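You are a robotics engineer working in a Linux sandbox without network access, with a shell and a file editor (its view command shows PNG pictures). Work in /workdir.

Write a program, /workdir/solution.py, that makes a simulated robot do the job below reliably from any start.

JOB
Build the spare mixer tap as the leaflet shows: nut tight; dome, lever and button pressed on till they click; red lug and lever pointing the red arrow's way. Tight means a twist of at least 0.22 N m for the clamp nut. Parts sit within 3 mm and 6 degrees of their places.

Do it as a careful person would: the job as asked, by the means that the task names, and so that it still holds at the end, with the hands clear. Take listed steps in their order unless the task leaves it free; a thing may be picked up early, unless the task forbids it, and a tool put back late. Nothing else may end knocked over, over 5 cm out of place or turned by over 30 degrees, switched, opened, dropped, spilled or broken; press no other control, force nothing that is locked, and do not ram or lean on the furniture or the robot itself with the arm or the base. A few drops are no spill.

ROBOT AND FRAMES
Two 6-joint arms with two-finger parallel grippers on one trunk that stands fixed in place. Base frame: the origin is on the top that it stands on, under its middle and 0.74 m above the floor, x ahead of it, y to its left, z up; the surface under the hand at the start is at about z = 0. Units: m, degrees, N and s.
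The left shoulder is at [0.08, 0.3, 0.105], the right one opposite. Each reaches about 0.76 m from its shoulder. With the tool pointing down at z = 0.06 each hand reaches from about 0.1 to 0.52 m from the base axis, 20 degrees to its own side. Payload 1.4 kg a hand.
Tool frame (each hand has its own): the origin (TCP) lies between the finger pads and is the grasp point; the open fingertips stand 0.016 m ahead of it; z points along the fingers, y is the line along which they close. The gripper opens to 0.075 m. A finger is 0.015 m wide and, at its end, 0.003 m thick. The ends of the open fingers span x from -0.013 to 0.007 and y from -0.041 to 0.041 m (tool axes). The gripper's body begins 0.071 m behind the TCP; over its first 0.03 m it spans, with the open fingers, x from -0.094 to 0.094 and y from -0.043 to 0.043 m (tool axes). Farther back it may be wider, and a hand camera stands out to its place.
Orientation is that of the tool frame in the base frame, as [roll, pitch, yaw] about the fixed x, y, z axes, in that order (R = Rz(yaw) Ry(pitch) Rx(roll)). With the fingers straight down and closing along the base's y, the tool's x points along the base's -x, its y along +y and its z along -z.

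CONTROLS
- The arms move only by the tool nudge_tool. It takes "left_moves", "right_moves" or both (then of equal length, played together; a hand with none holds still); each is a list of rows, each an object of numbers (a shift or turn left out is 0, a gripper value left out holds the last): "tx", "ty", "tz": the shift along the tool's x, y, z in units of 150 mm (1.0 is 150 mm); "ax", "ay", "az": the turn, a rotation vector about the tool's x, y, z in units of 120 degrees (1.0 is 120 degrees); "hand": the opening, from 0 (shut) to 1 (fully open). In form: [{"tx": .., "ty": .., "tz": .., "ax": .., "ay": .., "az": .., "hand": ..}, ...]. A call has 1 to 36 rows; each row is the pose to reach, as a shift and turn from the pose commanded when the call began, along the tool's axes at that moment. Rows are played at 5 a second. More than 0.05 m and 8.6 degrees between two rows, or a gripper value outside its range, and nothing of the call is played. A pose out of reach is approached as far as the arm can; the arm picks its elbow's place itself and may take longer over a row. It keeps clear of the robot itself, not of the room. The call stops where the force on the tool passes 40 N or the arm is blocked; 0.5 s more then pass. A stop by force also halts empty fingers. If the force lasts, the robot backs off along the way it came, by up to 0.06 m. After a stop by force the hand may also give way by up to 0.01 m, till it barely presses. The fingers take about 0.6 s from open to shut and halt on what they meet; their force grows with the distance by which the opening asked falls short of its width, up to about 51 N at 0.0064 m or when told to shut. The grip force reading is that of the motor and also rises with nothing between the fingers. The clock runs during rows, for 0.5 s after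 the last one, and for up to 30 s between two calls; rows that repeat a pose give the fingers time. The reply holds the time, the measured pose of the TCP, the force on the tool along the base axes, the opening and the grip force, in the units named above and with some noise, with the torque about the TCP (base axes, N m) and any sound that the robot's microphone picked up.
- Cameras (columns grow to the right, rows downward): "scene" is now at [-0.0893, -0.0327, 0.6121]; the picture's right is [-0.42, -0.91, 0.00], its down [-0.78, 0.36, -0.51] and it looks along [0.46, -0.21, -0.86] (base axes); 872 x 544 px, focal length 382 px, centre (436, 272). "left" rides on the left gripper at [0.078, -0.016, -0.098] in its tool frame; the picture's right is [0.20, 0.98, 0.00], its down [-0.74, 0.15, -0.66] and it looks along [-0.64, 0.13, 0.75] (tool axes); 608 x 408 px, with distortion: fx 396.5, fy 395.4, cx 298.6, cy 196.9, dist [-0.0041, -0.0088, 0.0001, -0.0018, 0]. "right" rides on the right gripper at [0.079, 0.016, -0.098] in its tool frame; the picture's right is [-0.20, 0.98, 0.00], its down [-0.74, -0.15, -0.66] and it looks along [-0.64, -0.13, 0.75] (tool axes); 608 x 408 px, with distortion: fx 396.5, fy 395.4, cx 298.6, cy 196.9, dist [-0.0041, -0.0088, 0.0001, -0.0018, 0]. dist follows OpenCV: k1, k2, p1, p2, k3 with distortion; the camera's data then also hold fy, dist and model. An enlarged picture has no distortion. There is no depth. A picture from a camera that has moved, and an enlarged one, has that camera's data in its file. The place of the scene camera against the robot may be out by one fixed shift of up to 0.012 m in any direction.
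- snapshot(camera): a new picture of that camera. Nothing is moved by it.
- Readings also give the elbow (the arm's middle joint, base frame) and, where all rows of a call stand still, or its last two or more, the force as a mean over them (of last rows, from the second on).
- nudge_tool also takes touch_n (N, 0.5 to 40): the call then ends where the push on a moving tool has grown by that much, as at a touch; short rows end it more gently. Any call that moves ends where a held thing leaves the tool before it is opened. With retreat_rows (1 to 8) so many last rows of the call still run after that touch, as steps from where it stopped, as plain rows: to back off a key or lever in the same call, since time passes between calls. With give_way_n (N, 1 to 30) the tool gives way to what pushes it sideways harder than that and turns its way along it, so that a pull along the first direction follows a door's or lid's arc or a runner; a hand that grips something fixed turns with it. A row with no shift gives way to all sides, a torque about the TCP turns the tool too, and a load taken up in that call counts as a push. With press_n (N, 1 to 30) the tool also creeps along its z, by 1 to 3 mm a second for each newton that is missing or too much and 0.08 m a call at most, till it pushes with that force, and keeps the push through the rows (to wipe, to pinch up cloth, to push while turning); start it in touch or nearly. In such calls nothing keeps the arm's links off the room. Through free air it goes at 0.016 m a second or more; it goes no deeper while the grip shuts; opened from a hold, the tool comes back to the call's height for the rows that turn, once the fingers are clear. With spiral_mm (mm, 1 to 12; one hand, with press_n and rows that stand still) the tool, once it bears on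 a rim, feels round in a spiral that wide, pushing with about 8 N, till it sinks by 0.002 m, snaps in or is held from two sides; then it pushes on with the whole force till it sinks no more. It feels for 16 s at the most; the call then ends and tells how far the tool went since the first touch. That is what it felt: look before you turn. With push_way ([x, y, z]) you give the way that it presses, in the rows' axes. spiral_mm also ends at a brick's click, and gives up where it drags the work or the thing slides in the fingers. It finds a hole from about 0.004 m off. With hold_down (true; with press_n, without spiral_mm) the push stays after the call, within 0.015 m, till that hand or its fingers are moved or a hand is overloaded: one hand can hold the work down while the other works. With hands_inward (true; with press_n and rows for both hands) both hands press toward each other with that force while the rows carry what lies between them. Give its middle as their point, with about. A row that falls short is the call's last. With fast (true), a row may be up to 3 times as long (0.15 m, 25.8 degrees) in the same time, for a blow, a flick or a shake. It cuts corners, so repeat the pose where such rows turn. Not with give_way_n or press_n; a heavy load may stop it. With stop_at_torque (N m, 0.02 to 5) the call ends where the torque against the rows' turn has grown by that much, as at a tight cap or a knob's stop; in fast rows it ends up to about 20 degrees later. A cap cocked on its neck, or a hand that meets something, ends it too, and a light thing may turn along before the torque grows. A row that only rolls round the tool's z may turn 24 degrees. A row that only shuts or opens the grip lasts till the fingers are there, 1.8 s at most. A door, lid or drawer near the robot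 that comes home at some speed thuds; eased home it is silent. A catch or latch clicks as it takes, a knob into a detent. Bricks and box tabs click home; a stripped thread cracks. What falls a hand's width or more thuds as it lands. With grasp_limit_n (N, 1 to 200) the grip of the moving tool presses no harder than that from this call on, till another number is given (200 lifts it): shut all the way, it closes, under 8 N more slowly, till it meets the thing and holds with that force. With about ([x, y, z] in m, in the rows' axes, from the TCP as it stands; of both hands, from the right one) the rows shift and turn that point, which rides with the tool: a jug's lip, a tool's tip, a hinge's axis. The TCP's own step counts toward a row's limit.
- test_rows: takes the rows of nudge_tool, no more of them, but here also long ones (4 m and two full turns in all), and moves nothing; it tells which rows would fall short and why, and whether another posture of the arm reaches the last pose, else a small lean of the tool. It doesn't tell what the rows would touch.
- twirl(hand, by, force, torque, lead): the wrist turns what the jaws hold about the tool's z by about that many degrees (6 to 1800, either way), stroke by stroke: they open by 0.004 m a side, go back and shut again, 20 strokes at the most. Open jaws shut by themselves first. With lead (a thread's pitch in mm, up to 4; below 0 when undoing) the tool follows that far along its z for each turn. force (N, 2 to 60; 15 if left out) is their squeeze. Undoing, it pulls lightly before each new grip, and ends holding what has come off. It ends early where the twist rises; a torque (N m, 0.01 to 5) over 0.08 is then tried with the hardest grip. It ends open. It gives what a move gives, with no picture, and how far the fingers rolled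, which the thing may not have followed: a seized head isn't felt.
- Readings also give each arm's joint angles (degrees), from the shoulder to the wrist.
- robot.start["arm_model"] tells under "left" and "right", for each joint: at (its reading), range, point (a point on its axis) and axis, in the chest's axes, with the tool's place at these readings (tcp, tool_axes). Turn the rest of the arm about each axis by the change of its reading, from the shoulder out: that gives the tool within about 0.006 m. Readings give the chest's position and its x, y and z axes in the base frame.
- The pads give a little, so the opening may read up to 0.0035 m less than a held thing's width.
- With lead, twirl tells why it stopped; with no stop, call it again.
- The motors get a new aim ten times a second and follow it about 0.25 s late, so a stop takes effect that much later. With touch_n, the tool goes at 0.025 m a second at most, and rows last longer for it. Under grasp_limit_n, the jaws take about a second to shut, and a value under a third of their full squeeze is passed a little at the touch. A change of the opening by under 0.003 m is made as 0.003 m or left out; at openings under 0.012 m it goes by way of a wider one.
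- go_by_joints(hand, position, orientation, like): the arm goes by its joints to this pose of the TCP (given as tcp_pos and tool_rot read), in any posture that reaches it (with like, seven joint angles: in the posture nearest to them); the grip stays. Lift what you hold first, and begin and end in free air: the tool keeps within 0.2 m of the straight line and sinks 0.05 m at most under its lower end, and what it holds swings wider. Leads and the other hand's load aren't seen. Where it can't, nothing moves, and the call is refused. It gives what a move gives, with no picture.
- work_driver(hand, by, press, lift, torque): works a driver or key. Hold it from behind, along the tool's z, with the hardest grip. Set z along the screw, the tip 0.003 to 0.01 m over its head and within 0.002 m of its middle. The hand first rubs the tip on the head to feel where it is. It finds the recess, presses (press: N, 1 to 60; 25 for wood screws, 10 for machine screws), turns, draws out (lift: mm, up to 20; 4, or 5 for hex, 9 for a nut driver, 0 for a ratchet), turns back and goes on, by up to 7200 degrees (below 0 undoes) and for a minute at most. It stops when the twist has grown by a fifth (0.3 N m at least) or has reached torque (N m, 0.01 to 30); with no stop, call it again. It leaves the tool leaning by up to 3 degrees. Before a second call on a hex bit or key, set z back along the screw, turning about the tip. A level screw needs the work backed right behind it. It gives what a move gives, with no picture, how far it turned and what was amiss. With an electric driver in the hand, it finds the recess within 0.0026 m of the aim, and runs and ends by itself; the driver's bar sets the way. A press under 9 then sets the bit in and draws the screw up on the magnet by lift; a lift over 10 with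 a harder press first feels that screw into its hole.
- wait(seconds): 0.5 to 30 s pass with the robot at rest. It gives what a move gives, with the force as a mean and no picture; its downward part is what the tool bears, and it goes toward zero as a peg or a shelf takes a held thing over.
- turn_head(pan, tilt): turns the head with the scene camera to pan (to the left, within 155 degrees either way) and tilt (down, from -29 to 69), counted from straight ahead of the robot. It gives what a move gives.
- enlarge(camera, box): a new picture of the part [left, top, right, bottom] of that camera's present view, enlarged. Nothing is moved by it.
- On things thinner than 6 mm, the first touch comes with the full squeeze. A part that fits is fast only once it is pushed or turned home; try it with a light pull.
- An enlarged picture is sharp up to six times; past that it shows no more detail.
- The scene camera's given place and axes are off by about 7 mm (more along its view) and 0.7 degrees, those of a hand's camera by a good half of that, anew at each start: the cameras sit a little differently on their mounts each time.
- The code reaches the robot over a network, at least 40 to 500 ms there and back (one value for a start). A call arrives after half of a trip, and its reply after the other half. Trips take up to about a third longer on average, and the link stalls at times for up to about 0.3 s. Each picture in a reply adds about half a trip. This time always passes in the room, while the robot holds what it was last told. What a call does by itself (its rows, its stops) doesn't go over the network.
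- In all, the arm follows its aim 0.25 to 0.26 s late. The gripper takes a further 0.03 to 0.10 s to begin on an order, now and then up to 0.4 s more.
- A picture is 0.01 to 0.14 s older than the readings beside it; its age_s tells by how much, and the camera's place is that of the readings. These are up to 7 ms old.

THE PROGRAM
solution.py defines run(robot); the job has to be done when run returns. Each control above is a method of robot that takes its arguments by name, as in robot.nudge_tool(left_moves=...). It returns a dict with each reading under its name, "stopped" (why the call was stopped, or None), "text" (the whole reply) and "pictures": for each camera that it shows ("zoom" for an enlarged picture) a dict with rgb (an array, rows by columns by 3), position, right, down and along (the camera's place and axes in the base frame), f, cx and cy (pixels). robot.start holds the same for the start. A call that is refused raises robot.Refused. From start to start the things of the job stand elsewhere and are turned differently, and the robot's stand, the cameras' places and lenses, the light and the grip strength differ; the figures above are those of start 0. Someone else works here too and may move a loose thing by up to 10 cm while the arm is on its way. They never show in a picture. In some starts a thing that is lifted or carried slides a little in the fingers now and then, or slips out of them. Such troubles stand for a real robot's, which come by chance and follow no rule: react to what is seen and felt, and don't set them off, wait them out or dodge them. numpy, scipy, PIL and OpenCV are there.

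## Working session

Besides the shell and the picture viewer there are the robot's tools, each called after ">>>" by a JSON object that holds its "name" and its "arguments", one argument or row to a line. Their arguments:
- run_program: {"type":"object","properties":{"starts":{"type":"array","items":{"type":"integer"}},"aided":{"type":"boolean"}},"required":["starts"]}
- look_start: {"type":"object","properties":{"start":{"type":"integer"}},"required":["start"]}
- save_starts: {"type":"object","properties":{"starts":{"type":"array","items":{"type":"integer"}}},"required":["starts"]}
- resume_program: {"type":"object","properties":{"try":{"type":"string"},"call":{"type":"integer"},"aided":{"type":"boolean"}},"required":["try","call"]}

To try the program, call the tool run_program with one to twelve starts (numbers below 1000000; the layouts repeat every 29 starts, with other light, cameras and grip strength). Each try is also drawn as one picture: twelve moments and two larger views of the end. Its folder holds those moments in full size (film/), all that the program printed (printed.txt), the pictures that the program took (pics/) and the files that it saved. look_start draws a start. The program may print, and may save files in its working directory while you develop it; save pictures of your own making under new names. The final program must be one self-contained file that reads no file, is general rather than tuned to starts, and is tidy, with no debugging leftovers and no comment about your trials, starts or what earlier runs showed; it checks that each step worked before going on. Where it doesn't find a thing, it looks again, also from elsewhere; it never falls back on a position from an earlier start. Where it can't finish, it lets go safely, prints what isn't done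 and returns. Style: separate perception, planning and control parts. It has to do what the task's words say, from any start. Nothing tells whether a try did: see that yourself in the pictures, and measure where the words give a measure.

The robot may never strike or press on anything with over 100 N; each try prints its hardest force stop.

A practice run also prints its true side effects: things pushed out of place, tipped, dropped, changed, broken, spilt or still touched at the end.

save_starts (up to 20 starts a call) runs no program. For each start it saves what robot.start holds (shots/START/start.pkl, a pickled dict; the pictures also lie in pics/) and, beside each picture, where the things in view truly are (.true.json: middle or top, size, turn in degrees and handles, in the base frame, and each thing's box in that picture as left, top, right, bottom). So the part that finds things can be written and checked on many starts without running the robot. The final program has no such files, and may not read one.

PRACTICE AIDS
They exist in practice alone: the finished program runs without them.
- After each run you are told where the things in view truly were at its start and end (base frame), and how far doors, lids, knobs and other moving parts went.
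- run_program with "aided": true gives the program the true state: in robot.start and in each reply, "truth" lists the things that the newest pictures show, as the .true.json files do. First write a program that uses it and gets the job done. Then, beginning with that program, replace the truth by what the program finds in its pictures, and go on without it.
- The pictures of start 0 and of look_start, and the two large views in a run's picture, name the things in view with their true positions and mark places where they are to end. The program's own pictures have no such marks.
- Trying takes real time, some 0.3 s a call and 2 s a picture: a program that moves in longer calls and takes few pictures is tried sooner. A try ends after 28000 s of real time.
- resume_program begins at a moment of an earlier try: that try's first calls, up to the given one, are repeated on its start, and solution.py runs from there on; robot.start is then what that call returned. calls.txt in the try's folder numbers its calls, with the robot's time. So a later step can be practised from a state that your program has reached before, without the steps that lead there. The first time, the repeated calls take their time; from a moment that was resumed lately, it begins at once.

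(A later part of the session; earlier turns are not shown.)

View /tmp/m.png

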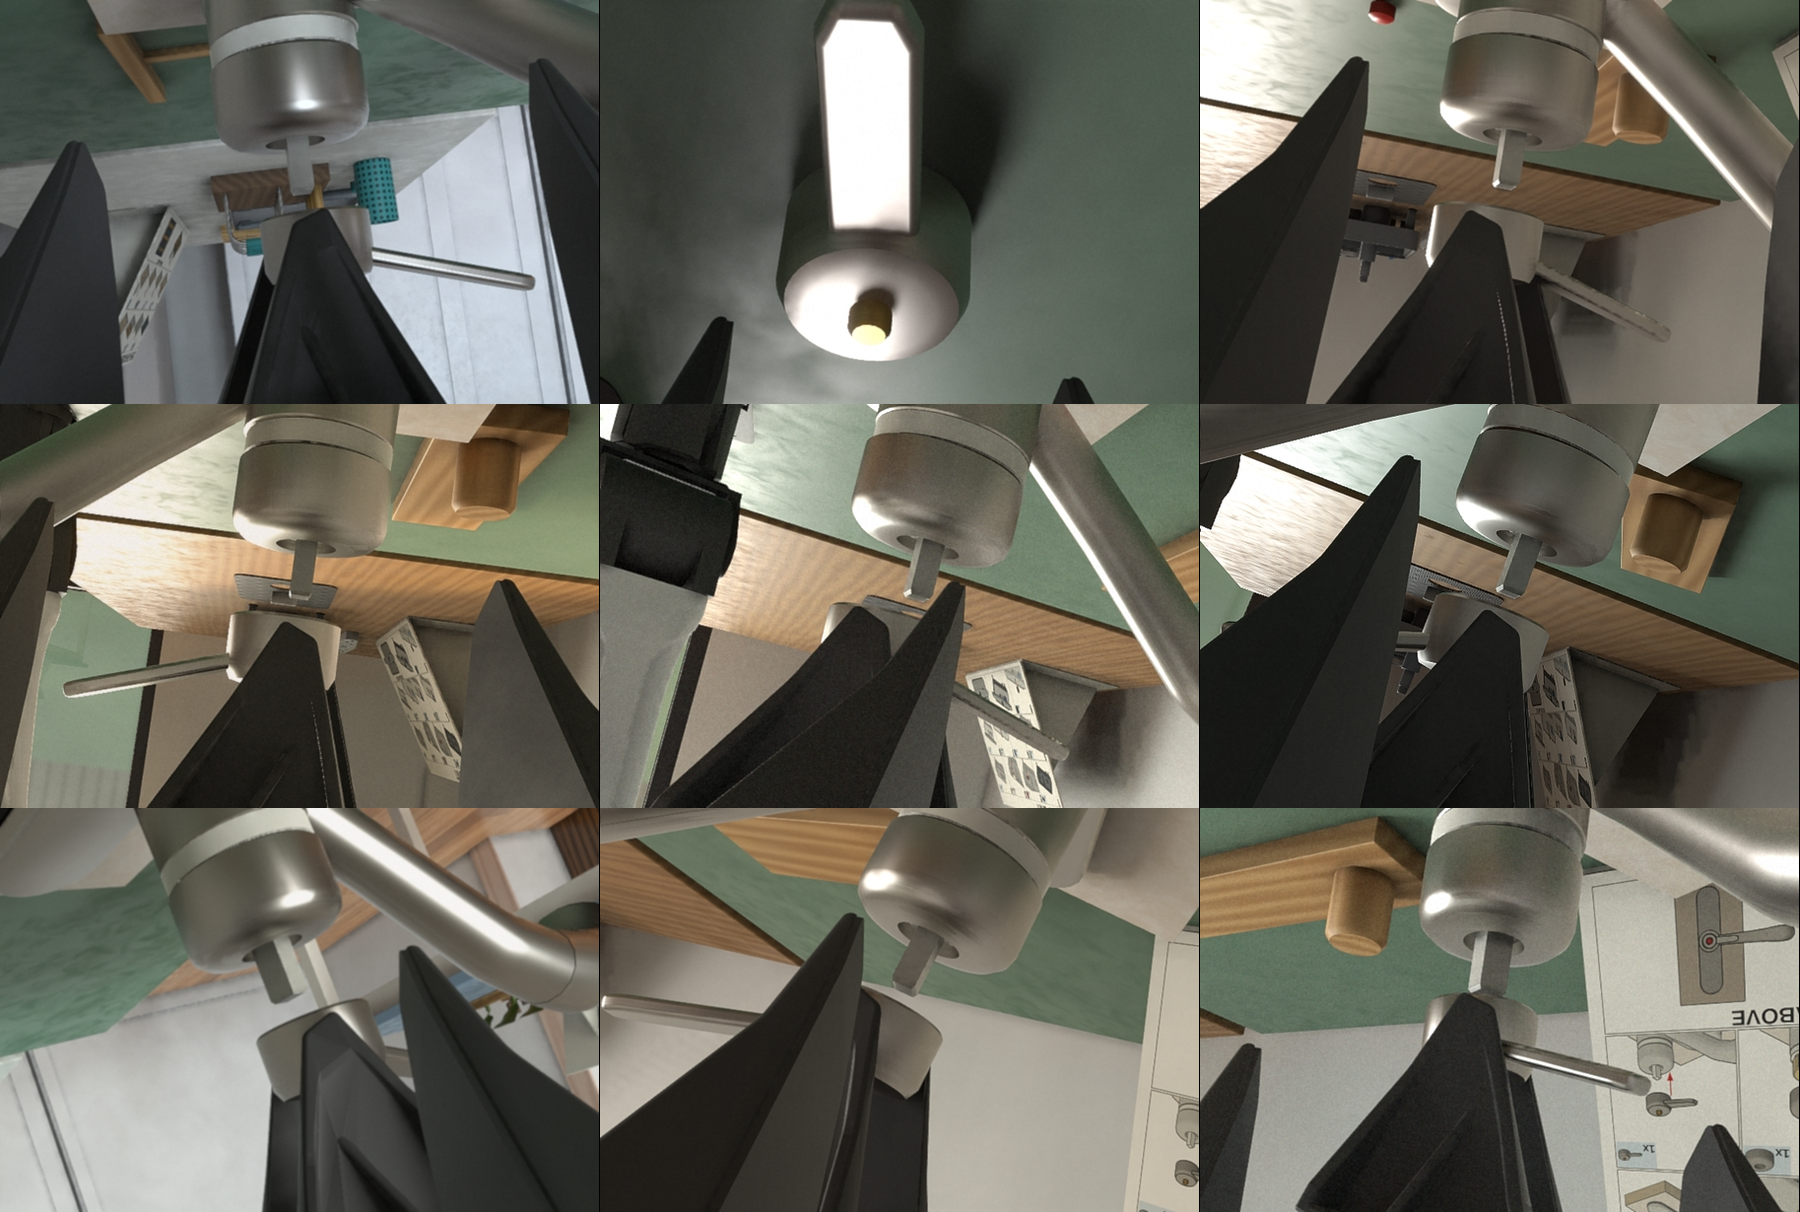

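```bash
cd /workdir; cat src/f_planning.py
```

```text
# ======================================================================================
# PLANNING: the room and the free paths through it
# ======================================================================================

FAR = 0.05
ROBOT_SOLIDS = [disc(58, 0, 70), disc(30, 0, 700)]
ARM_FOOT = [disc(55, -105, 40), block(-38, 38, -102, 102, -105, -95)]
# The robot's controller, which goes by its readings, keeps its hands out of the first and its links out of the second.
BARRED = ([solid for base in ARM_BASES.values() for solid in placed([disc(67, -105, 50)], base)], [disc(42, 0, 700)])
SCENE_EYE = np.array([-0.09, -0.02, 0.61])
FOLDED = np.array([0, -30, 15, 70, 0, 0]) * DEG
PARKED = {"left": np.array([20, -40, 14, 15, 0, 0]) * DEG, "right": np.array([-20, -40, 14, 15, 0, 0]) * DEG}
FINGERTIP_BALLS = np.r_[(BALL_FINGER != 0) & (HAND_BALLS[:, 2] > -0.01), np.zeros(len(LINK_BALLS), bool)]


def other_side(side):
    return "left" if side == "right" else "right"


def distance(solids, points, radii=0.0):
    """Gap between each ball and the nearest solid, FAR at the most."""
    flat = points.reshape(-1, 3).astype(np.float32)
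    reach = FAR + np.max(radii)
    gaps = np.full(len(flat), reach, np.float32)
    if not len(flat):
        return gaps.reshape(points.shape[:-1])
    columns, low, high = flat.T.copy(), flat.min(0), flat.max(0)
    for T, half, rounding in solids:
        middle, size = T[:3, 3], np.abs(T[:3, :3]) @ half + reach
        if (middle + size < low).any() or (middle - size > high).any():
            continue
        near = np.flatnonzero(np.abs(columns[2] - middle[2]) < size[2])
        for axis in (1, 0):
            near = near[np.abs(columns[axis, near] - middle[axis]) < size[axis]]
        x, y, z = (np.abs((flat[near] - middle) @ T[:3, :3]) - (half - (rounding, rounding, 0))).T
        side = np.hypot(np.maximum(x, 0), np.maximum(y, 0)) + np.minimum(np.maximum(x, y), 0) - rounding
        gap = np.hypot(np.maximum(side, 0), np.maximum(z, 0)) + np.minimum(np.maximum(side, z), 0)
        gaps[near] = np.minimum(gaps[near], gap)
    return np.minimum(gaps.reshape(points.shape[:-1]) - radii, FAR)


class Thing:
    """A shape at a pose; fitted once it is part of the tap, lost when it has been missed there."""

    def __init__(self, shape, T, fitted=False):
        self.shape, self.T, self.fitted, self.lost = shape, T, fitted, False

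    def solids(self):
        return placed(self.shape.solids, self.T)

    def middle(self):
        return apply(self.T, self.shape.middle)


class Room:
    """What is known to stand on the table, the mat's borders and what lies beyond them, and the arms."""

    def __init__(self):
        self.things, self.walls, self.arms = [], [], {}
        self.board = self.mat = None

    def set_mat(self, borders):
        """A wall stands along the mat's far side, and other people's things lie beyond its ends."""
        self.mat, widths = borders, -borders[:, 2] - np.roll(borders[:, 2], 2)
        far = np.argmin(widths + 0.01 * borders[:, 2])
        self.walls = [solid for k, room, height in ((far, 0, 900), ((far + 1) % 4, 150, 180), (far - 1, 150, 180))
                      for solid in placed([block(room, room + 300, -1200, 1200, 0, height)],
                                          turn_z(math.atan2(borders[k, 1], borders[k, 0])) @ shift(x=-borders[k, 2]))]

    def mat_cells(self):
        """Points all over the mat that are within reach and not under a thing."""
        cells = lattice(np.arange(-0.1, 0.8, 0.025), np.arange(-0.9, 0.9, 0.025), 0.006)
        reach = np.min([np.linalg.norm(cells - arm.base[:3, 3], axis=1) for arm in self.arms.values()], axis=0)
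        return cells[(cells[:, :2] @ self.mat[:, :2].T + self.mat[:, 2] < -0.02).all(1) & (reach < 0.66)
                     & (distance(self.solids() + self.arm_feet(), cells) > 0.008)]

    def arm_feet(self):
        return [solid for arm in self.arms.values() for solid in placed(ARM_FOOT, arm.base)]

    def all(self, shape, fitted=False):
        return [thing for thing in self.things if thing.shape is shape and thing.fitted == fitted]

    def solids(self, without=(), fitted=True):
        return ROBOT_SOLIDS + self.walls + [solid for thing in self.things if thing not in without
                                            and (fitted or not thing.fitted) for solid in thing.solids()]

    def arm_solids(self, side, q):
        chosen = np.r_[0, np.flatnonzero(BALL_FINGER < 0)[0], np.flatnonzero(BALL_RADII > 0.02)]
        balls = zip(self.arms[side].balls(q, FULL_OPENING)[chosen], np.maximum(BALL_RADII[chosen], 0.04))
        return [(pose(centre), np.full(3, r), r) for centre, r in balls] + placed(ARM_FOOT, self.arms[side].base)

    def space(self, side, without=(), other=None):
        """The free space of one arm, with the other one parked or at the given joints."""
        idle = other_side(side)
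        others = self.arm_solids(idle, PARKED[idle] if other is None else other)
        return Space(self.arms[side], self.solids(without) + others, self.solids(without, fitted=False) + others)

    def tap_mesh(self, without=()):
        """The board with all that is fitted on it, in the board's frame."""
        return sum((thing.shape.mesh.at(inv(self.board.T) @ thing.T) for thing in self.things
                    if thing.fitted and thing is not self.board and thing not in without), BOARD.mesh)

    def move_board(self, T):
        change = T @ inv(self.board.T)
        for thing in self.things:
            if thing.fitted:
                thing.T = change @ thing.T

    def on_tap(self, T):
        return norm(T[:2, 3] - self.board.T[:2, 3]) < 0.012 and T[2, 3] > 0.03 and tilt_of(T) < 25 * DEG

    def lift(self, thing):
        """How far a thing has to be raised straight up before it is free."""
        if self.on_tap(thing.T):
            top = max(other.T[2, 3] + other.shape.top for other in self.things
                      if other.fitted and other.shape is not SPOUT)
            return max(0.01, top + 0.008 - thing.T[2, 3])
        return 0.055 if thing.shape is SPOUT and tilt_of(thing.T) < 8 * DEG else 0.025


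def apart(a, b):
    """Lengths of the moves from each of some sets of joints to each of some others."""
    return np.linalg.norm((np.array(a)[:, None] - np.array(b)) * (1.3, 1.3, 1, 0.7, 0.7, 0.5), axis=2)


def passable(a, b, free):
    q = np.linspace(a, b, 3 + int(np.abs(a - b).max() / 0.02))
    return free(q).all()


def grow_together(start, goal, free):
    """Grows a tree of free moves from each end till they meet; gives the way through them, or None."""
    chance, trees, count = np.random.default_rng(0), ([[start]], [[goal]]), 24
    for round_ in range(50):
        own, other = trees[round_ % 2], trees[1 - round_ % 2]
        tips = np.array([chain[-1] for chain in own])
        share = np.clip(chance.uniform(-0.5, 1.5, (count, 1)), 0, 1)
        aims = np.where(chance.random((count, 1)) < 0.6, start + share * (goal - start), chance.choice(tips, count))
        aims += min(0.6, 0.2 + 0.03 * round_) * (chance.normal(size=(count, 6)) * (0.6, 1, 1, 0.8, 0.5, 0.7)
                                                 - (0, 0.6, 0.2, 0.2, 0, 0))
        nearest = apart(aims, tips).argmin(1)
        steps = aims - tips[nearest]
        steps /= np.maximum(1, np.abs(steps).max(1, keepdims=True) / 0.4)
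        ways = tips[nearest, None] + np.linspace(0.05, 1, 20)[:, None] * steps[:, None]
        passed = np.cumprod(free(ways.reshape(-1, 6)).reshape(count, -1), axis=1).sum(1)
        grown = [own[k] + [way[n - 1 if n == len(way) else 2 * n // 3]] for k, way, n in zip(nearest, ways, passed) if n > 3]
        own += grown
        if grown:
            lengths = apart([chain[-1] for chain in grown], [chain[-1] for chain in other])
            for k in chance.permutation(len(grown))[:6]:
                way = grown[k] + other[lengths[k].argmin()][::-1]
                if passable(grown[k][-1], way[len(grown[k])], free):
                    return way[::-1] if round_ % 2 else way
    return None


def shortened(corners, free):
    """The same way with its detours cut off."""
    for _ in range(3):
        if len(corners) == 2:
            break
        points = [a + share * (b - a) for a, b in zip(corners, corners[1:]) for share in (0, 0.5)] + [corners[-1]]
        corners, k = [points[0]], 0
        while k < len(points) - 1:
            k = next((n for n in range(len(points) - 1, k + 2 - k % 2, -1) if passable(points[k], points[n], free)),
                     k + 2 - k % 2)
            corners.append(points[k])
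    return corners


class Space:
    """Collision tests for one arm."""

    def __init__(self, arm, solids, loose):
        self.arm, self.loose = arm, loose
        self.solids = solids + placed([block(-38, 38, -102, 102, -105, -98)], arm.base)
        self.column = placed([disc(46, -105, 50)], arm.base)

    def gaps(self, q, opening):
        """Gap of each ball of hand and links to the room, the table and the robot itself."""
        centres, told = self.arm.balls(q, opening), apply(ARM_BASES[self.arm.side], ball_centres(q, opening))
        hand, links = slice(len(HAND_BALLS)), slice(len(HAND_BALLS), None)
        gaps = np.minimum(distance(self.solids, centres, BALL_RADII), centres[..., 2] - BALL_RADII)
        for solids, points, some in ((self.column, centres, hand), (BARRED[0], told, hand), (BARRED[1], told, links)):
            gaps[..., some] = np.minimum(gaps[..., some], distance(solids, points[..., some, :], BALL_RADII[some]))
        return gaps

    def load_gap(self, T, shape, solids=None):
        """Least gap of a shape at these poses."""
        return distance((self.solids if solids is None else solids) + self.column, carried(T, shape.skin)).min(-1)

    def crowding(self, q, opening):
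        """Cost of standing at these joints: nothing in free air, infinite in collision."""
        gaps = self.gaps(q, opening)
        cost = (np.clip(1 - gaps / np.where(FINGERTIP_BALLS, 0.005, 0.014), 0, 1) ** 2 *
                np.where(FINGERTIP_BALLS, 0.25, 1.5)).sum(-1)
        return np.where((gaps > np.where(FINGERTIP_BALLS, -0.0012, 0.002)).all(-1), cost, np.inf)

    def sight_gap(self, q, point, eye=SCENE_EYE):
        """How near the arm, save for its fingertips, comes to the line from an eye to a point."""
        centres, way = self.arm.balls(q, 0.03)[..., ~FINGERTIP_BALLS, :] - point, unit(eye - point)[..., None, :]
        along = np.maximum((centres * way).sum(-1, keepdims=True), 0)
        return (np.linalg.norm(centres - along * way, axis=-1) - BALL_RADII[~FINGERTIP_BALLS]).min(-1)

    def clearance(self, q, opening, load):
        gap = self.gaps(q, opening).min(-1)
        if load is not None:
            shape, held = load
            T = self.arm.tool(q) @ held
            gap = np.minimum(gap, np.minimum(self.load_gap(T, shape), carried(T, shape.skin)[..., 2].min(-1)))
        return gap

    def path(self, start, goal, opening, load=None, margin=0.022):
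        """Corner points of a free way between two sets of joints, or None."""
        ends = np.array([start, goal])
        end_gaps, end_points = self.clearance(ends, opening, load), self.arm.tool(ends)[:, :3, 3]
        least = min(0, self.arm.margin(ends).min()) - 1e-6

        def free(q):
            away = np.linalg.norm(self.arm.tool(q)[:, None, :3, 3] - end_points, axis=2)
            needed = np.minimum(margin, (0.7 * np.maximum(end_gaps, 0) + np.minimum(end_gaps, 0) + 0.2 * away).min(1))
            return (self.clearance(q, opening, load) >= needed - 0.0005) & (self.arm.margin(q) >= least)

        corners = [start, goal] if passable(start, goal, free) else grow_together(start, goal, free)
        if corners is None:
            return self.path(start, goal, opening, load, margin / 2) if margin > 0.008 else None
        return shortened(corners, free)

    def posture_cost(self, stations, least=2 * DEG):
        """Cost of tool poses that follow each other: stations are (stack of poses, openings or None)."""
        joints = [self.arm.joints(T) for T, _ in stations]
        margin = np.min([self.arm.margin(q) for q in joints], axis=0)
        cost = np.where(margin > least, 3 * np.clip(1 - margin / (10 * DEG), 0, 1) ** 2, np.inf)
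        cost += 0.3 * np.nan_to_num(joints[0][..., 5] / 2) ** 2
        for q, (_, opening) in zip(joints, stations):
            if opening is not None:
                alive = np.isfinite(cost)
                cost[alive] += self.crowding(q[alive], np.broadcast_to(opening, cost.shape)[alive]) / 2
        return cost


def viewpoints(space, mark, near, far, margin, seed):
    """Sets of joints, in free air, at which the hand's camera sees a point from a distance in that range."""
    arm, chance, count = space.arm, np.random.default_rng(seed), 6000
    toward = mark - arm.base[:3, 3]
    R = (turns(2, math.atan2(toward[1], toward[0]) + chance.uniform(-1.3, 1.3, count))
         @ turns(1, -chance.uniform(-0.3, 0.8, count)) @ np.diag([-1.0, 1, -1]) @ turns(2, chance.normal(0, 0.3, count)))
    rays = unit(np.c_[chance.uniform(-0.3, 0.3, count), chance.uniform(-0.35, 0.0, count), np.ones(count)])
    T = np.tile(np.eye(4), (count, 1, 1))
    T[:, :3, :3] = R
    T[:, :3, 3] = mark - np.einsum("nij,nj->ni", R, apply(arm.mount, rays * chance.uniform(near, far, (count, 1))))
    q = arm.joints(T)
    q = q[arm.margin(q) > 4 * DEG][:600]
    heights = arm.balls(q, FULL_OPENING)[..., 2] - BALL_RADII
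    return q[(space.gaps(q, FULL_OPENING).min(1) > margin) & (heights.min(1) > 0.075)]


def witness_view(space, start, working, q_working, point, eye):
    """Joints from which the idle arm's camera sees a point of the tap past the working arm, and across the line
    from another eye; None if there are none."""
    q = np.vstack([viewpoints(space, point, 0.22, 0.5, 0.035, seed) for seed in range(2)])
    if not len(q):
        return None
    eyes = (space.arm.tool(q) @ space.arm.mount)[:, :3, 3]
    ways, far = unit(eyes - point), np.linalg.norm(eyes - point, axis=1)
    rays = point + np.linspace(0.04, 0.3, 14)[:, None, None] * ways
    gap = np.minimum(working.sight_gap(q_working, point, eyes), distance(working.solids[:-1], rays[:9]).min(0))
    cost = 6 * np.clip(1 - gap / 0.025, 0, 2) + 5 * (ways @ unit(eye - point)) ** 2 + 3 * far + 2 * ways[:, 2] ** 2 \
        + 0.4 * np.abs(q - start).max(1) + 3 * (space.sight_gap(q, point) < 0.04)
    return q[cost.argmin()]


def next_search_view(space, cells, weights, seed):
    """Joints from which the hand's camera sees most of these weighted points, and the sum of those weights."""
    arm, chance = space.arm, np.random.default_rng(seed)
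    odds = weights / (0.1 + np.linalg.norm(cells - arm.base[:3, 3], axis=1)) ** 3
    q = np.vstack([viewpoints(space, cells[k], 0.2, 0.42, 0.02, seed + k)[:25]
                   for k in chance.choice(len(cells), 8, p=odds / odds.sum())])
    best = 0.0, None
    for joints, camera in zip(q, arm.tool(q) @ arm.mount):
< truncated lines 283-369 >
...return [(pinch(heading, lean, lowest, 6, behind), width, lean_cost(lean) + abs(behind) / 40 + cost, k, True)
            for k, (lean, behind, lowest, cost) in enumerate(choices) for heading in (90 * DEG, 270 * DEG)]


def cartridge_grasps():
    """The cartridge is fitted by its stem; round its body it can only be moved."""
    return round_grasps(28, (3, 20), 15, symmetric=False, fits=False) + [
        (pinch(k * 90 * DEG, lean, 35.5, 46), 7.0 if k % 2 else 10.2, lean_cost(lean) + 0.3 * (1 - k % 2),
         100 * i + 50 + k, True) for i, lean in enumerate(LEANS) for k in range(4)]


def spout_grasps():
    """Grasps round the pipe; away from the point of balance the spout may droop in the fingers."""
    rows = [(shift(x * MM, 0, z * MM) @ turn_y(-40 * DEG) @ turn_x(roll * DEG) @ tool_axes(flip, lean * DEG)
             @ shift(x=2 * MM), width, cost + (lean / 50) ** 2)
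            for x, z, width, cost in ((97, 81, 26, 0), (78, 64.7, 24.7, 0.5), (60, 49.4, 23.6, 1.5))
            for flip in (0, math.pi) for roll in range(-90, 91, 15) for lean in range(-45, 46, 15)]
    return [row + (k, True) for k, row in enumerate(rows)]


class Step:
    """One picture of the leaflet. Heights (millimetres) are those of the part's origin: where it meets the
    tap, where it has been led onto each narrow place, and where it comes to rest. A part that clicks on has
    a crown: the height of its top and the gap between the fingertips that press on it. A snug one has to be
    lined up from two sides."""

    def __init__(self, shape, grasps, squeeze, yaws, heights, rest=np.eye(4), crown=None, snug=False):
        self.shape, self.grasps, self.squeeze, self.snug = shape, Grasps(shape, grasps), squeeze, snug
        self.yaws, self.rest, self.crown = np.array(yaws), rest, crown
        self.entry, *self.stages, self.home = np.array(heights) * MM
        self.keyed = len(yaws) < 3

    def targets(self, board):
        return np.array([board @ shift(z=self.home) @ turn_z(yaw) for yaw in self.yaws])


def leaflet_steps():
    ring = round_grasps(48, (0, 2.5), 10.5)
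    return [Step(GASKET, plate_grasps(56, ((-1.5, 0), (0, 1))), 20, (0, math.pi), (POST_TOP, 119, 100, 55, DECK)),
            Step(PLATE, plate_grasps(55, ((0, 0),)), 50, (0, math.pi), (POST_TOP, 119, 100, 56, 45)),
            Step(RING, ring, 16, HEADINGS, (POST_TOP, 119, 100, 62, 56)),
            Step(SPOUT, spout_grasps(), 60, HEADINGS, (POST_TOP, 119, 109, 99, 88, 77, 69, 64),
                 rest=shift(z=12.3 * MM) @ turn_y(30 * DEG), snug=True),
            Step(RING, ring, 16, HEADINGS, (POST_TOP, 119, 105.2)),
            Step(CARTRIDGE, cartridge_grasps(), 30, (0,), (POST_TOP, 119, 109, 105), snug=True),
            Step(NUT, round_grasps(43, (3, 11), 14), 35, HEADINGS, (156.5, 131, 121)),
            Step(DOME, round_grasps(50, (2, 10), 13), 60, HEADINGS, (156.5, 138, 126, 114.5), crown=(25.7, 26)),
            Step(LEVER, round_grasps(36, (2, 12), 13, symmetric=False), 60, (0,), (156.5, 149, 141), crown=(22, 16),
                 snug=True),
            Step(BUTTON, round_grasps(17, (0, 2.5), 9), 60, HEADINGS, (168.5, 164), crown=(10.5, 0), snug=True)]


def taking_costs(space, T, lift, grasps, chosen):
    """Cost of taking (or setting down) a thing at pose T with each chosen grasp."""
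    at, width = T @ grasps.T[chosen], grasps.width[chosen]
    return space.posture_cost([(at, opened(width)), (at @ shift(z=-BACK_OFF / 2), opened(width)),
                               (at @ shift(z=-BACK_OFF), opened(width)), (raised(at, lift), width)])


def fitting_costs(space, step, board, grips, widths, least=3.5 * DEG):
    """Cost of fitting a part held by each grip (tool in the part's frame), for each of the step's yaws."""
    targets, rise = step.targets(board), step.entry + HOVER - step.home
    gap = np.minimum(space.load_gap(targets, step.shape, space.loose),
                     space.load_gap(raised(targets, rise), step.shape, space.loose))
    at, width = targets[None] @ grips[:, None], widths[:, None]
    low = raised(at, dip(at, step.home + 0.001))
    cost = space.posture_cost([(low, opened(width)), (raised(at, rise), width), (raised(at, rise / 2), width),
                               (low @ shift(z=-BACK_OFF), opened(width))], least)
    cost += np.where(gap > 0.004, 2 * np.clip(1 - gap / 0.04, 0, 1) ** 2, np.inf)
    if step.shape is SPOUT:
        alive = np.isfinite(cost)
        gap = space.sight_gap(space.arm.joints(raised(at[alive], rise)), apply(board, (0, 0, step.entry + 0.03)))
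        cost[alive] += np.where(gap > 0.015, 2 * np.clip(1 - gap / 0.05, 0, 1), np.inf)
        cost += 0.4 * np.abs(wrap(step.yaws))
    return cost


def family_costs(space, step, board):
    """Cost of fitting the part with a grasp of each family."""
    grasps = step.grasps
    costs, first = np.full(len(grasps.first), np.inf), grasps.first[grasps.fits[grasps.first]]
    costs[grasps.family[first]] = fitting_costs(space, step, board, grasps.T[first], grasps.width[first]).min(1)
    return costs


def free_spots(room, thing, rest, yaws):
    """Poses on the mat at which the thing could be set down, and how cramped each is."""
    spots = np.array([shift(x, y) @ turn_z(yaw) @ rest for x in np.arange(0.12, 0.55, 0.035)
                      for y in np.arange(-0.65, 0.65, 0.035) for yaw in yaws])
    skins = carried(spots, thing.shape.skin)
    gap = distance(room.solids([thing]) + room.arm_feet(), skins).min(1)
    on_mat = (skins[:, :, :2] @ room.mat[:, :2].T + room.mat[:, 2] < -0.03).all((1, 2))
    keep = (gap > 0.012) & on_mat
    return spots[keep], 2 * (1 - gap[keep] / FAR) ** 2


class Carry:
    """Which arm takes a part with which grasp, and the spot at which it is set down if it can't go home at once."""

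    def __init__(self, cost, side, grasp, spot=None):
        self.cost, self.side, self.grasp, self.spot = cost, side, grasp, spot


def plan_carry(room, thing, step, fines):
    """The cheapest way home for a part, at once or by way of the mat; fines add to the cost of each arm's grasps."""
    grasps, spaces, takes, fits, plans = step.grasps, {}, {}, {}, []
    for side in room.arms:
        spaces[side] = space = room.space(side, [thing])
        takes[side] = grasps.cost + fines[side] + taking_costs(space, thing.T, room.lift(thing), grasps, slice(None))
        fits[side] = family_costs(space, step, room.board.T)
        total = takes[side] + fits[side][grasps.family]
        plans.append(Carry(total.min(), side, int(total.argmin())))
    if min(plan.cost for plan in plans) > 5.5 + min(fit.min() for fit in fits.values()):
        plans += plan_relays(room, thing, step, spaces, takes, fits)
    return min(plans, key=lambda plan: plan.cost)


def plan_relays(room, thing, step, spaces, takes, fits):
    """Carries to spots on the mat from which the part can be taken anew and fitted."""
    grasps = step.grasps
    spots, cramped = free_spots(room, thing, step.rest, HEADINGS[::3] if step.keyed or step.shape is SPOUT else [0])
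    depth = np.minimum(0, (hand_ball_centres(step.rest @ grasps.T, opened(grasps.width))[..., 2] - HAND_BALLS[:, 3]).min(1))
    legs = []
    for setting_down in (True, False):
        options = {}
        for side, space in spaces.items():
            if setting_down:
                by_family = np.full(len(grasps.first), np.inf)
                np.minimum.at(by_family, grasps.family, takes[side])
            else:
                by_family = fits[side] + grasps.cost[grasps.first]
            cost = np.where(depth < -0.0012, np.inf, by_family[grasps.family])
            usable = np.flatnonzero(cost < cost.min() + 3) if np.isfinite(cost.min()) else []
            if len(usable):
                chosen = usable[::math.ceil(len(usable) / 47)]
                at = spots[:, None] @ grasps.T[chosen]
                reach = space.posture_cost([(at, None), (raised(at, 0.03), None)])
                options[side] = chosen, cost[chosen], (reach + cost[chosen]).min(1)
        if not options:
            return []
        legs.append(options)
    hopes = cramped + sum(np.min([hope for _, _, hope in options.values()], axis=0) for options in legs)
    hopes += np.linalg.norm(spots[:, :2, 3] - thing.T[:2, 3], axis=1)
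    plans = []
    for k in np.argsort(hopes)[:min(150, np.isfinite(hopes).sum())]:
        if plans and min(plan.cost for plan in plans) < hopes[k] + 3.0:
            break
        best = []
        for options in legs:
            costs = [(cost + taking_costs(spaces[side], spots[k], 0.025, grasps, chosen), side, chosen)
                     for side, (chosen, cost, _) in options.items()]
            best.append(min((c.min(), side, chosen[c.argmin()]) for c, side, chosen in costs))
        (down, side, grasp), (up, _, _) = best
        kin = np.flatnonzero(grasps.family == grasps.family[grasp])
        taken = kin[takes[side][kin].argmin()]
        plans.append(Carry(down + up + cramped[k] + 2.0, side, int(taken),
                           spots[k] @ grasps.T[grasp] @ inv(grasps.T[taken])))
    return plans


def plan_put_down(room, space, thing, step, grip, width):
    """A pose on the mat at which the thing can be set down as it is held: the way it rests, if that can be."""
    hanging = pose(rotation=(tool_axes(0, 15 * DEG) @ inv(grip))[:3, :3])
    for rest in (step.rest, raised(hanging, -apply(hanging, thing.shape.skin)[:, 2].min())):
        spots, cost = free_spots(room, thing, rest, HEADINGS[::3])
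        cost += 8 * np.abs(np.linalg.norm(spots[:, :2, 3] - space.arm.base[:2, 3], axis=1) - 0.3) \
            + 3 * np.abs(spots[:, 1, 3]) + space.posture_cost([(spots @ grip, None)])
        best = np.argsort(cost)[:400]
        at = raised(spots[best] @ grip, dip(rest @ grip, 0.002))
        cost = cost[best] + space.posture_cost([(at, opened(width)), (raised(at, 0.025), width),
                                                (at @ shift(z=-BACK_OFF), opened(width))])
        if np.isfinite(cost).any():
            return spots[best[cost.argmin()]]
    raise Trouble(f"there is no place for the {thing.shape.name}")


def leading_run(cost, q):
    """For each row of poses along an arc: how many of them, from the first on, can be passed without a jump."""
    smooth = np.nan_to_num(np.abs(np.diff(q, axis=1, prepend=q[:, :1])).max(-1), nan=9.0) < 25 * DEG
    return np.cumprod(np.isfinite(cost) & smooth, axis=1).sum(1)


def plan_stroke(space, T, grasps):
    """For the nut at pose T: the grasp at which the best clockwise stroke begins, and that stroke's angle."""
    at = T @ grasps.T
    cost = space.posture_cost([(at, opened(grasps.width)), (raised(at, -0.005), opened(grasps.width))], 4 * DEG)
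    ends = cost + space.posture_cost([(at @ shift(z=-BACK_OFF), opened(grasps.width))])
    start = np.arange(len(at))
    arcs = start[:, None] - start[:, None] % len(HEADINGS) + (start[:, None] - np.arange(19)) % len(HEADINGS)
    count = leading_run(ends[arcs], space.arm.joints(at)[arcs])
    merit = np.where(np.arange(19) < count[:, None], np.arange(19) - 2 * np.maximum.accumulate(cost[arcs], axis=1), -99)
    grasp, steps = np.unravel_index(np.argmax(merit - grasps.cost[:, None]), merit.shape)
    return int(grasp), steps * 10 * DEG


def swivel_arcs(room, spout, yaw):
    """The spout's poses along each free way round from where it points to that yaw, the shorter first."""
    now = yaw_of(inv(room.board.T) @ spout.T)
    short = wrap(yaw - now)
    solids = room.solids(fitted=False) + [solid for side in room.arms for solid in room.arm_solids(side, PARKED[side])]
    for angle in (short, short - math.copysign(2 * math.pi, short)):
        arc = np.array([room.board.T @ shift(z=spout.T[2, 3]) @ turn_z(now + a)
                        for a in np.linspace(0, angle, 2 + int(abs(angle) / (8 * DEG)))])
        gaps = distance(solids, carried(arc, SPOUT.skin)).min(1)
        if gaps.min() >= min(0.012, gaps[0] - 0.002, gaps[-1] - 0.002):
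            yield arc


def plan_swivel(space, arc, grips, widths, costs):
    """The grip that takes the spout farthest along an arc: (merit, grip, number of the arc's poses passed)."""
    at, width = arc[None] @ grips[:, None], widths[:, None]
    cost = space.posture_cost([(at, opened(width))], 3 * DEG)
    count = leading_run(cost, space.arm.joints(at))
    ends = np.full(cost.shape, np.inf)
    alive = np.arange(len(arc)) < count[:, None]
    ends[alive] = space.posture_cost([(at[alive] @ shift(z=-BACK_OFF), np.broadcast_to(opened(width), cost.shape)[alive])])
    merit = np.arange(len(arc)) + 4 * (np.arange(len(arc)) == len(arc) - 1) \
        - np.maximum.accumulate(cost, axis=1) - ends - ends[:, :1] - costs[:, None]
    merit[:, 0] = -np.inf
    grip, last = np.unravel_index(np.argmax(merit), merit.shape)
    return merit[grip, last], int(grip), int(last) + 1


def hindrance(room, spout, yaw, steps):
    """How much harder than usual these steps are while the spout points along that yaw."""
    before, total = spout.T, 0.0
    spout.T = room.board.T @ shift(z=before[2, 3]) @ turn_z(yaw)
    for step in steps:
        grasps, spaces = step.grasps, [room.space(side) for side in room.arms]
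        costs = [min((family_costs(space, step, room.board.T) + grasps.cost[grasps.first]).min() for space in spaces)]
        if step.shape is NUT:
            span = max(plan_stroke(space, room.board.T @ shift(z=step.home), grasps)[1] for space in spaces)
            costs[0] += 2 * max(0, 100 * DEG / (span + 1e-6) - 1)
        for thing in room.all(step.shape):
            costs.append(min((taking_costs(room.space(side, [thing]), thing.T, room.lift(thing), grasps, slice(None))
                              + grasps.cost).min() for side in room.arms))
        total += np.clip(np.array(costs) - 2.0, 0, 20).sum()
    spout.T = before
    return total


def best_spout_yaw(room, spout, steps):
    """Where the spout should point during these steps: the arrow's way, unless it is in the hands' way there."""
    best = hindrance(room, spout, 0.0, steps), 0.0
    for yaw in np.array([30, -30, 60, -60, 90, -90, 120, -120]) * DEG:
        trouble = 3.0 + 0.5 * abs(yaw)
        if trouble < best[0] and next(swivel_arcs(room, spout, yaw), None) is not None:
            best = min(best, (trouble + hindrance(room, spout, yaw, steps), yaw))
    return best[1]


def plan_press(space, T, step):
    """Cost and tool pose for pressing a part at pose T down with the fingertips on its top."""
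    height, gap = step.crown
    poses = T @ np.array([pinch(heading, lean, height, height) for lean in LEANS for heading in HEADINGS])
    cost = space.posture_cost([(raised(poses, 0.003), gap * MM), (raised(poses, 0.025), gap * MM)])
    strained = (lambda q: q + strain(q, np.r_[-PRESS_FORCES[-1] * UP, 0, 0, 0]))(space.arm.joints(poses))
    cost += np.where(joint_margin(strained) > 0, 0, 6) + np.repeat((LEANS / (25 * DEG)) ** 2, len(HEADINGS))
    return cost.min(), poses[cost.argmin()]
```

```bash
cd /workdir; sed -n 283,372p src/f_planning.py; grep -n "def \|^class " src/a_geometry.py src/d_kinematics.py src/g_control.py | cut -c1-150; sed -n '/^class Mesh/,/^def box/p' src/a_geometry.py
```

```text
        seen = apply(inv(camera), cells)
        x, y = seen[:, :2].T / np.maximum(seen[:, 2], 1e-3)
        shown = np.flatnonzero((np.abs(x) < 0.6) & (y > -0.4) & (y < 0.08) & (np.linalg.norm(seen, axis=1) < 0.55))
        rays = cells[shown] + (0, 0, 0.004) + np.linspace(0, 0.75, 12)[:, None, None] * (camera[:3, 3] - cells[shown])
        gain = weights[shown][distance(space.solids + space.column, rays).min(0) > 0.003].sum() if len(shown) else 0.0
        best = max(best, (gain, joints), key=lambda entry: entry[0])
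    return best


def next_board_view(space, board, start, seed):
    """Joints from which a view of the board tells most about the arm, for little travel."""
    arm, mark = space.arm, (board.T @ POST_MARK)[:3, 3]
    q = viewpoints(space, mark, 0.17, 0.3, 0.045 if len(arm.sightings) < 2 else 0.025, seed)
    if not len(q):
        raise Trouble("the board cannot be seen from anywhere")
    rim = apply(board.T, BOARD.skin[np.abs(BOARD.skin[:, 2] - DECK * MM) < 1e-4])
    seen = carried(np.linalg.inv(arm.tool(q) @ arm.mount), rim)
    share = (np.abs(seen[..., :2]) < seen[..., 2:] * (0.72, 0.48)).all(-1).mean(1)
    known = arm.sensitivity(np.array([s[0] for s in arm.sightings]).reshape(-1, 6), mark).reshape(-1, len(arm.x))
    J = arm.sensitivity(q, mark)
    gain = np.linalg.slogdet(np.eye(len(arm.x)) + known.T @ known + J.transpose(0, 2, 1) @ J)[1]
    return q[np.argmax(gain - 0.8 * np.abs(q - start).max(1) + 12 * np.minimum(share, 0.75))]


# ======================================================================================
# PLANNING: the leaflet's steps, and the grasps with which each part gets home
# ======================================================================================

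BACK_OFF = 0.045
HOVER = 0.007
PRESS_FORCES = (9, 14, 18, 22, 26, 30, 34)
LEANS = np.arange(-30, 46, 5) * DEG
HEADINGS = np.arange(0, 360, 10) * DEG


def opened(width):
    return np.minimum(width + 0.016, FULL_OPENING)


def pinch(heading, lean, lowest, level, behind=0.0):
    """Tool pose whose fingers reach down to the height lowest and cross the part's axis at the height level,
    or as far behind it as given (millimetres)."""
    tip = lowest + 5.7 * abs(math.sin(lean))
    ahead = (level - tip) * math.tan(lean) - behind
    return turn_z(heading) @ shift(ahead * MM, 0, tip * MM) @ tool_axes(0, lean) @ pose(-FINGERTIP)


def lean_cost(lean):
    return ((lean - 12 * DEG) / (25 * DEG)) ** 2 * 0.7


class Grasps:
    """Tool poses in a part's frame, from rows of (pose, width in millimetres, cost, family, fit for fitting).

    Grasps of one family differ only by the part's own symmetry.
    """

    def __init__(self, shape, rows):
        T, width, cost, family, fits = (np.array(column) for column in zip(*rows))
        width, keep = width * MM, np.ones(len(T), bool)
        for opening, back, least in ((width + 0.002, 0, -0.0007), (opened(width), 0, 0.002),
                                     (opened(width), BACK_OFF / 2, 0.002), (opened(width), BACK_OFF, 0.002)):
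            gaps = distance(shape.solids, hand_ball_centres(T @ shift(z=-back), opening), HAND_BALLS[:, 3])
            keep &= (gaps > np.where(BALL_FINGER != 0, least, 0.006)).all(1)
        self.T, self.width, self.cost, self.fits = T[keep], width[keep], cost[keep], fits[keep]
        self.family = np.unique(family[keep], return_inverse=True)[1]
        self.first = np.unique(self.family, return_index=True)[1]


def round_grasps(width, depths, level, symmetric=True, fits=True):
    """Grasps from all sides that reach down to the first depth, or to the second at least where a far leaning hand
    would touch the mat."""
    rows = []
    for i, lean in enumerate(np.arange(-40, 56, 5) * DEG):
        heights = hand_ball_centres(pinch(0, lean, depths[0], level), 0.05)[:, 2] - HAND_BALLS[:, 3]
        rise = max(0.0, 3 - heights[~FINGERTIP_BALLS[:len(heights)]].min() / MM)
        if depths[0] + rise <= depths[1]:
            rows += [(pinch(heading, lean, depths[0] + rise, max(level, depths[0] + rise + 5)), width,
                      lean_cost(lean) + 0.3 * rise, 100 * i + (0 if symmetric else k), fits)
                     for k, heading in enumerate(HEADINGS)]
    return rows


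def plate_grasps(width, depths):
    """Grasps across a long plate near its hole, from (lowest, cost) pairs."""
    choices = [(lean, behind, *depth) for lean in LEANS for behind in (-20, 0, 20, 35) for depth in depths]
    return [(pinch(heading, lean, lowest, 6, behind), width, lean_cost(lean) + abs(behind) / 40 + cost, k, True)
            for k, (lean, behind, lowest, cost) in enumerate(choices) for heading in (90 * DEG, 270 * DEG)]


src/a_geometry.py:19:def pose(position=(0, 0, 0), rotation=None):
src/a_geometry.py:27:def shift(x=0.0, y=0.0, z=0.0):
src/a_geometry.py:31:def turn_x(a):
src/a_geometry.py:36:def turn_y(a):
src/a_geometry.py:41:def turn_z(a):
src/a_geometry.py:46:def twist(x):
src/a_geometry.py:51:def untwist(T):
src/a_geometry.py:55:def inv(T):
src/a_geometry.py:59:def apply(T, points):
src/a_geometry.py:63:def carried(T, points):
src/a_geometry.py:68:def moved(T, x):
src/a_geometry.py:74:def offset(A, B):
src/a_geometry.py:79:def raised(T, height):
src/a_geometry.py:84:def unit(v):
src/a_geometry.py:88:def norm(v):
src/a_geometry.py:92:def wrap(a):
src/a_geometry.py:96:def yaw_of(T):
src/a_geometry.py:100:def tilt_of(T):
src/a_geometry.py:104:class Mesh:
src/a_geometry.py:107:    def __init__(self, vertices, faces, lines=(), crease=50 * DEG):
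src/a_geometry.py:121:    def __add__(self, other):
src/a_geometry.py:132:    def at(self, T):
src/a_geometry.py:137:    def facing(self, eye):
src/a_geometry.py:140:    def outline(self, eye):
src/a_geometry.py:145:    def hides(self, eye, points, gap=0.8 * MM):
src/a_geometry.py:156:def loft(loops, drawn=(), caps=True, crease=50 * DEG):
src/a_geometry.py:172:def lathe(profile, drawn=(), caps=True, sides=40, crease=50 * DEG):
src/a_geometry.py:180:def prism(outline, low, high):
src/a_geometry.py:185:def box(x0, x1, y0, y1, z0, z1):
src/a_geometry.py:189:def hull(points, crease=25 * DEG):
src/d_kinematics.py:16:def turns(axis, angles):
src/d_kinematics.py:27:def forward(q):
src/d_kinematics.py:43:def inverse(T, stretch=False):
src/d_kinematics.py:61:def joint_margin(q):
src/d_kinematics.py:69:def jacobian(q, point):
src/d_kinematics.py:78:def strain(q, wrench):
src/d_kinematics.py:83:def tool_axes(heading, lean):
src/d_kinematics.py:88:def hand_balls():
src/d_kinematics.py:112:def hand_ball_centres(T, opening):
src/d_kinematics.py:116:def ball_centres(q, opening):
src/d_kinematics.py:123:def dip(T, level):
src/d_kinematics.py:129:class ArmModel:
src/d_kinematics.py:136:    def __init__(self, side, mount):
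src/d_kinematics.py:140:    def adopt(self, x):
src/d_kinematics.py:144:    def tool(self, q):
src/d_kinematics.py:148:    def joints(self, T):
src/d_kinematics.py:152:    def margin(self, q):
src/d_kinematics.py:155:    def balls(self, q, opening):
src/d_kinematics.py:158:    def sensitivity(self, q, point):
src/d_kinematics.py:169:    def learn(self, q, seen, truth, weights):
src/d_kinematics.py:174:        def misses(x):
src/g_control.py:13:class Trouble(Exception):
src/g_control.py:17:class Stopped(Trouble):
src/g_control.py:21:class Missing(Trouble):
src/g_control.py:25:class Awkward(Trouble):
src/g_control.py:29:class Rig:
src/g_control.py:32:    def __init__(self, robot):
src/g_control.py:36:    def call(self, name, **arguments):
src/g_control.py:46:    def picture(self, camera, around=None):
src/g_control.py:59:class Head:
src/g_control.py:62:    def __init__(self, rig):
src/g_control.py:66:    def camera(self):
src/g_control.py:69:    def turn(self, pan, tilt):
src/g_control.py:76:    def picture(self, around=None):
src/g_control.py:84:class Hand:
src/g_control.py:88:    def __init__(self, rig, side):
src/g_control.py:95:    def resume(self):
src/g_control.py:100:    def scatter(self):
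src/g_control.py:105:    def check_aim(self):
src/g_control.py:113:    def reading(self, name):
src/g_control.py:116:    def read_pose(self):
src/g_control.py:120:    def q(self):
src/g_control.py:123:    def tool(self):
src/g_control.py:126:    def camera(self):
src/g_control.py:129:    def part(self):
src/g_control.py:132:    def landing(self, T, level):
src/g_control.py:136:    def opening(self):
src/g_control.py:139:    def picture(self, around=None):
src/g_control.py:145:    def nudge(self, poses, opening=None, **options):
src/g_control.py:163:    def command(self, q, push):
src/g_control.py:172:    def follow(self, path, push=0.0, pace=1.0, hold=0, opening=None, rows=None, **options):
src/g_control.py:196:    def through(self, corners, **options):
src/g_control.py:200:    def line(self, *targets, **options):
src/g_control.py:206:    def miss(self, point=np.zeros(3)):
src/g_control.py:210:    def settle(self, within, upright, point=FINGERTIP, tries=3):
src/g_control.py:221:    def pressing(self, force, point, torque=(0, 0, 0)):
src/g_control.py:225:    def fingers(self, opening, squeeze=None):
class Mesh:
    """Closed or open triangle surface that knows which of its edges show in a picture."""

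    def __init__(self, vertices, faces, lines=(), crease=50 * DEG):
        self.vertices, self.faces = np.array(vertices, float), np.array(faces, int).reshape(-1, 3)
        a, b, c = self.vertices[self.faces].transpose(1, 0, 2)
        self.normals = unit(np.cross(b - a, c - a))
        owners = {}
        for k, face in enumerate(self.faces.tolist()):
            for i in range(3):
                owners.setdefault(tuple(sorted((face[i], face[i - 1]))), []).append(k)
        self.edges = np.array(list(owners), int).reshape(-1, 2)
        self.sides = np.array([(o[0], o[-1]) for o in owners.values()], int).reshape(-1, 2)
        bend = (self.normals[self.sides[:, 0]] * self.normals[self.sides[:, 1]]).sum(1)
        drawn = {tuple(sorted(line)) for line in lines}
        self.sharp = (bend < math.cos(crease)) | np.array([e in drawn for e in owners])

    def __add__(self, other):
        both = object.__new__(Mesh)
        count = len(self.vertices)
        both.vertices = np.vstack([self.vertices, other.vertices])
        both.faces = np.vstack([self.faces, other.faces + count])
        both.normals = np.vstack([self.normals, other.normals])
        both.edges = np.vstack([self.edges, other.edges + count])
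        both.sides = np.vstack([self.sides, other.sides + len(self.faces)])
        both.sharp = np.r_[self.sharp, other.sharp]
        return both

    def at(self, T):
        placed = object.__new__(Mesh)
        placed.__dict__.update(self.__dict__, vertices=apply(T, self.vertices), normals=self.normals @ T[:3, :3].T)
        return placed

    def facing(self, eye):
        return ((eye - self.vertices[self.faces[:, 0]]) * self.normals).sum(1) > 0

    def outline(self, eye):
        """Vertex pairs of the creases and contours that face the eye."""
        front = self.facing(eye)[self.sides]
        return self.edges[(front[:, 0] != front[:, 1]) | (self.sharp & front.any(1))]

    def hides(self, eye, points, gap=0.8 * MM):
        """Which of the points lie behind this surface, seen from the eye."""
        a, b, c = (self.vertices[self.faces[self.facing(eye)]] - eye).transpose(1, 0, 2)
        rays = points - eye
        volume = (a * np.cross(b, c)).sum(1)
        u, v, w = (rays.astype(np.float32) @ (np.cross(p, q) / volume[:, None]).T.astype(np.float32)
                   for p, q in ((b, c), (c, a), (a, b)))
        beyond = 1 + gap / np.linalg.norm(rays, axis=1, keepdims=True)
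        return ((u > 1e-5) & (v > 1e-5) & (w > 1e-5) & (u + v + w > beyond)).any(1)


def loft(loops, drawn=(), caps=True, crease=50 * DEG):
    """Skin over loops of equal length, each anticlockwise seen from the next; drawn loops always show."""
    count = len(loops[0])
    faces = []
    for base in range(0, count * (len(loops) - 1), count):
        for i in range(count):
            j = (i + 1) % count
            faces += [(base + i, base + j, base + count + j), (base + i, base + count + j, base + count + i)]
    if caps:
        last = count * (len(loops) - 1)
        for i in range(1, count - 1):
            faces += [(0, i + 1, i), (last, last + i, last + i + 1)]
    lines = [(k * count + i, k * count + (i + 1) % count) for k in drawn for i in range(count)]
    return Mesh(np.vstack(loops), faces, lines, crease)


def lathe(profile, drawn=(), caps=True, sides=40, crease=50 * DEG):
    """Turned body from (radius, height) pairs in millimetres, outside upward and inside downward."""
    a = np.arange(sides) * 2 * math.pi / sides
    grow = MM * (1 + (math.pi / sides) ** 2 / 3)
    return loft([np.c_[r * grow * np.cos(a), r * grow * np.sin(a), np.full(sides, z * MM)] for r, z in profile],
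                drawn, caps, crease)


def prism(outline, low, high):
    """Upright prism over a convex anticlockwise outline, in millimetres."""
    return loft([np.c_[outline, np.full(len(outline), z)] * MM for z in (low, high)])


def box(x0, x1, y0, y1, z0, z1):
```

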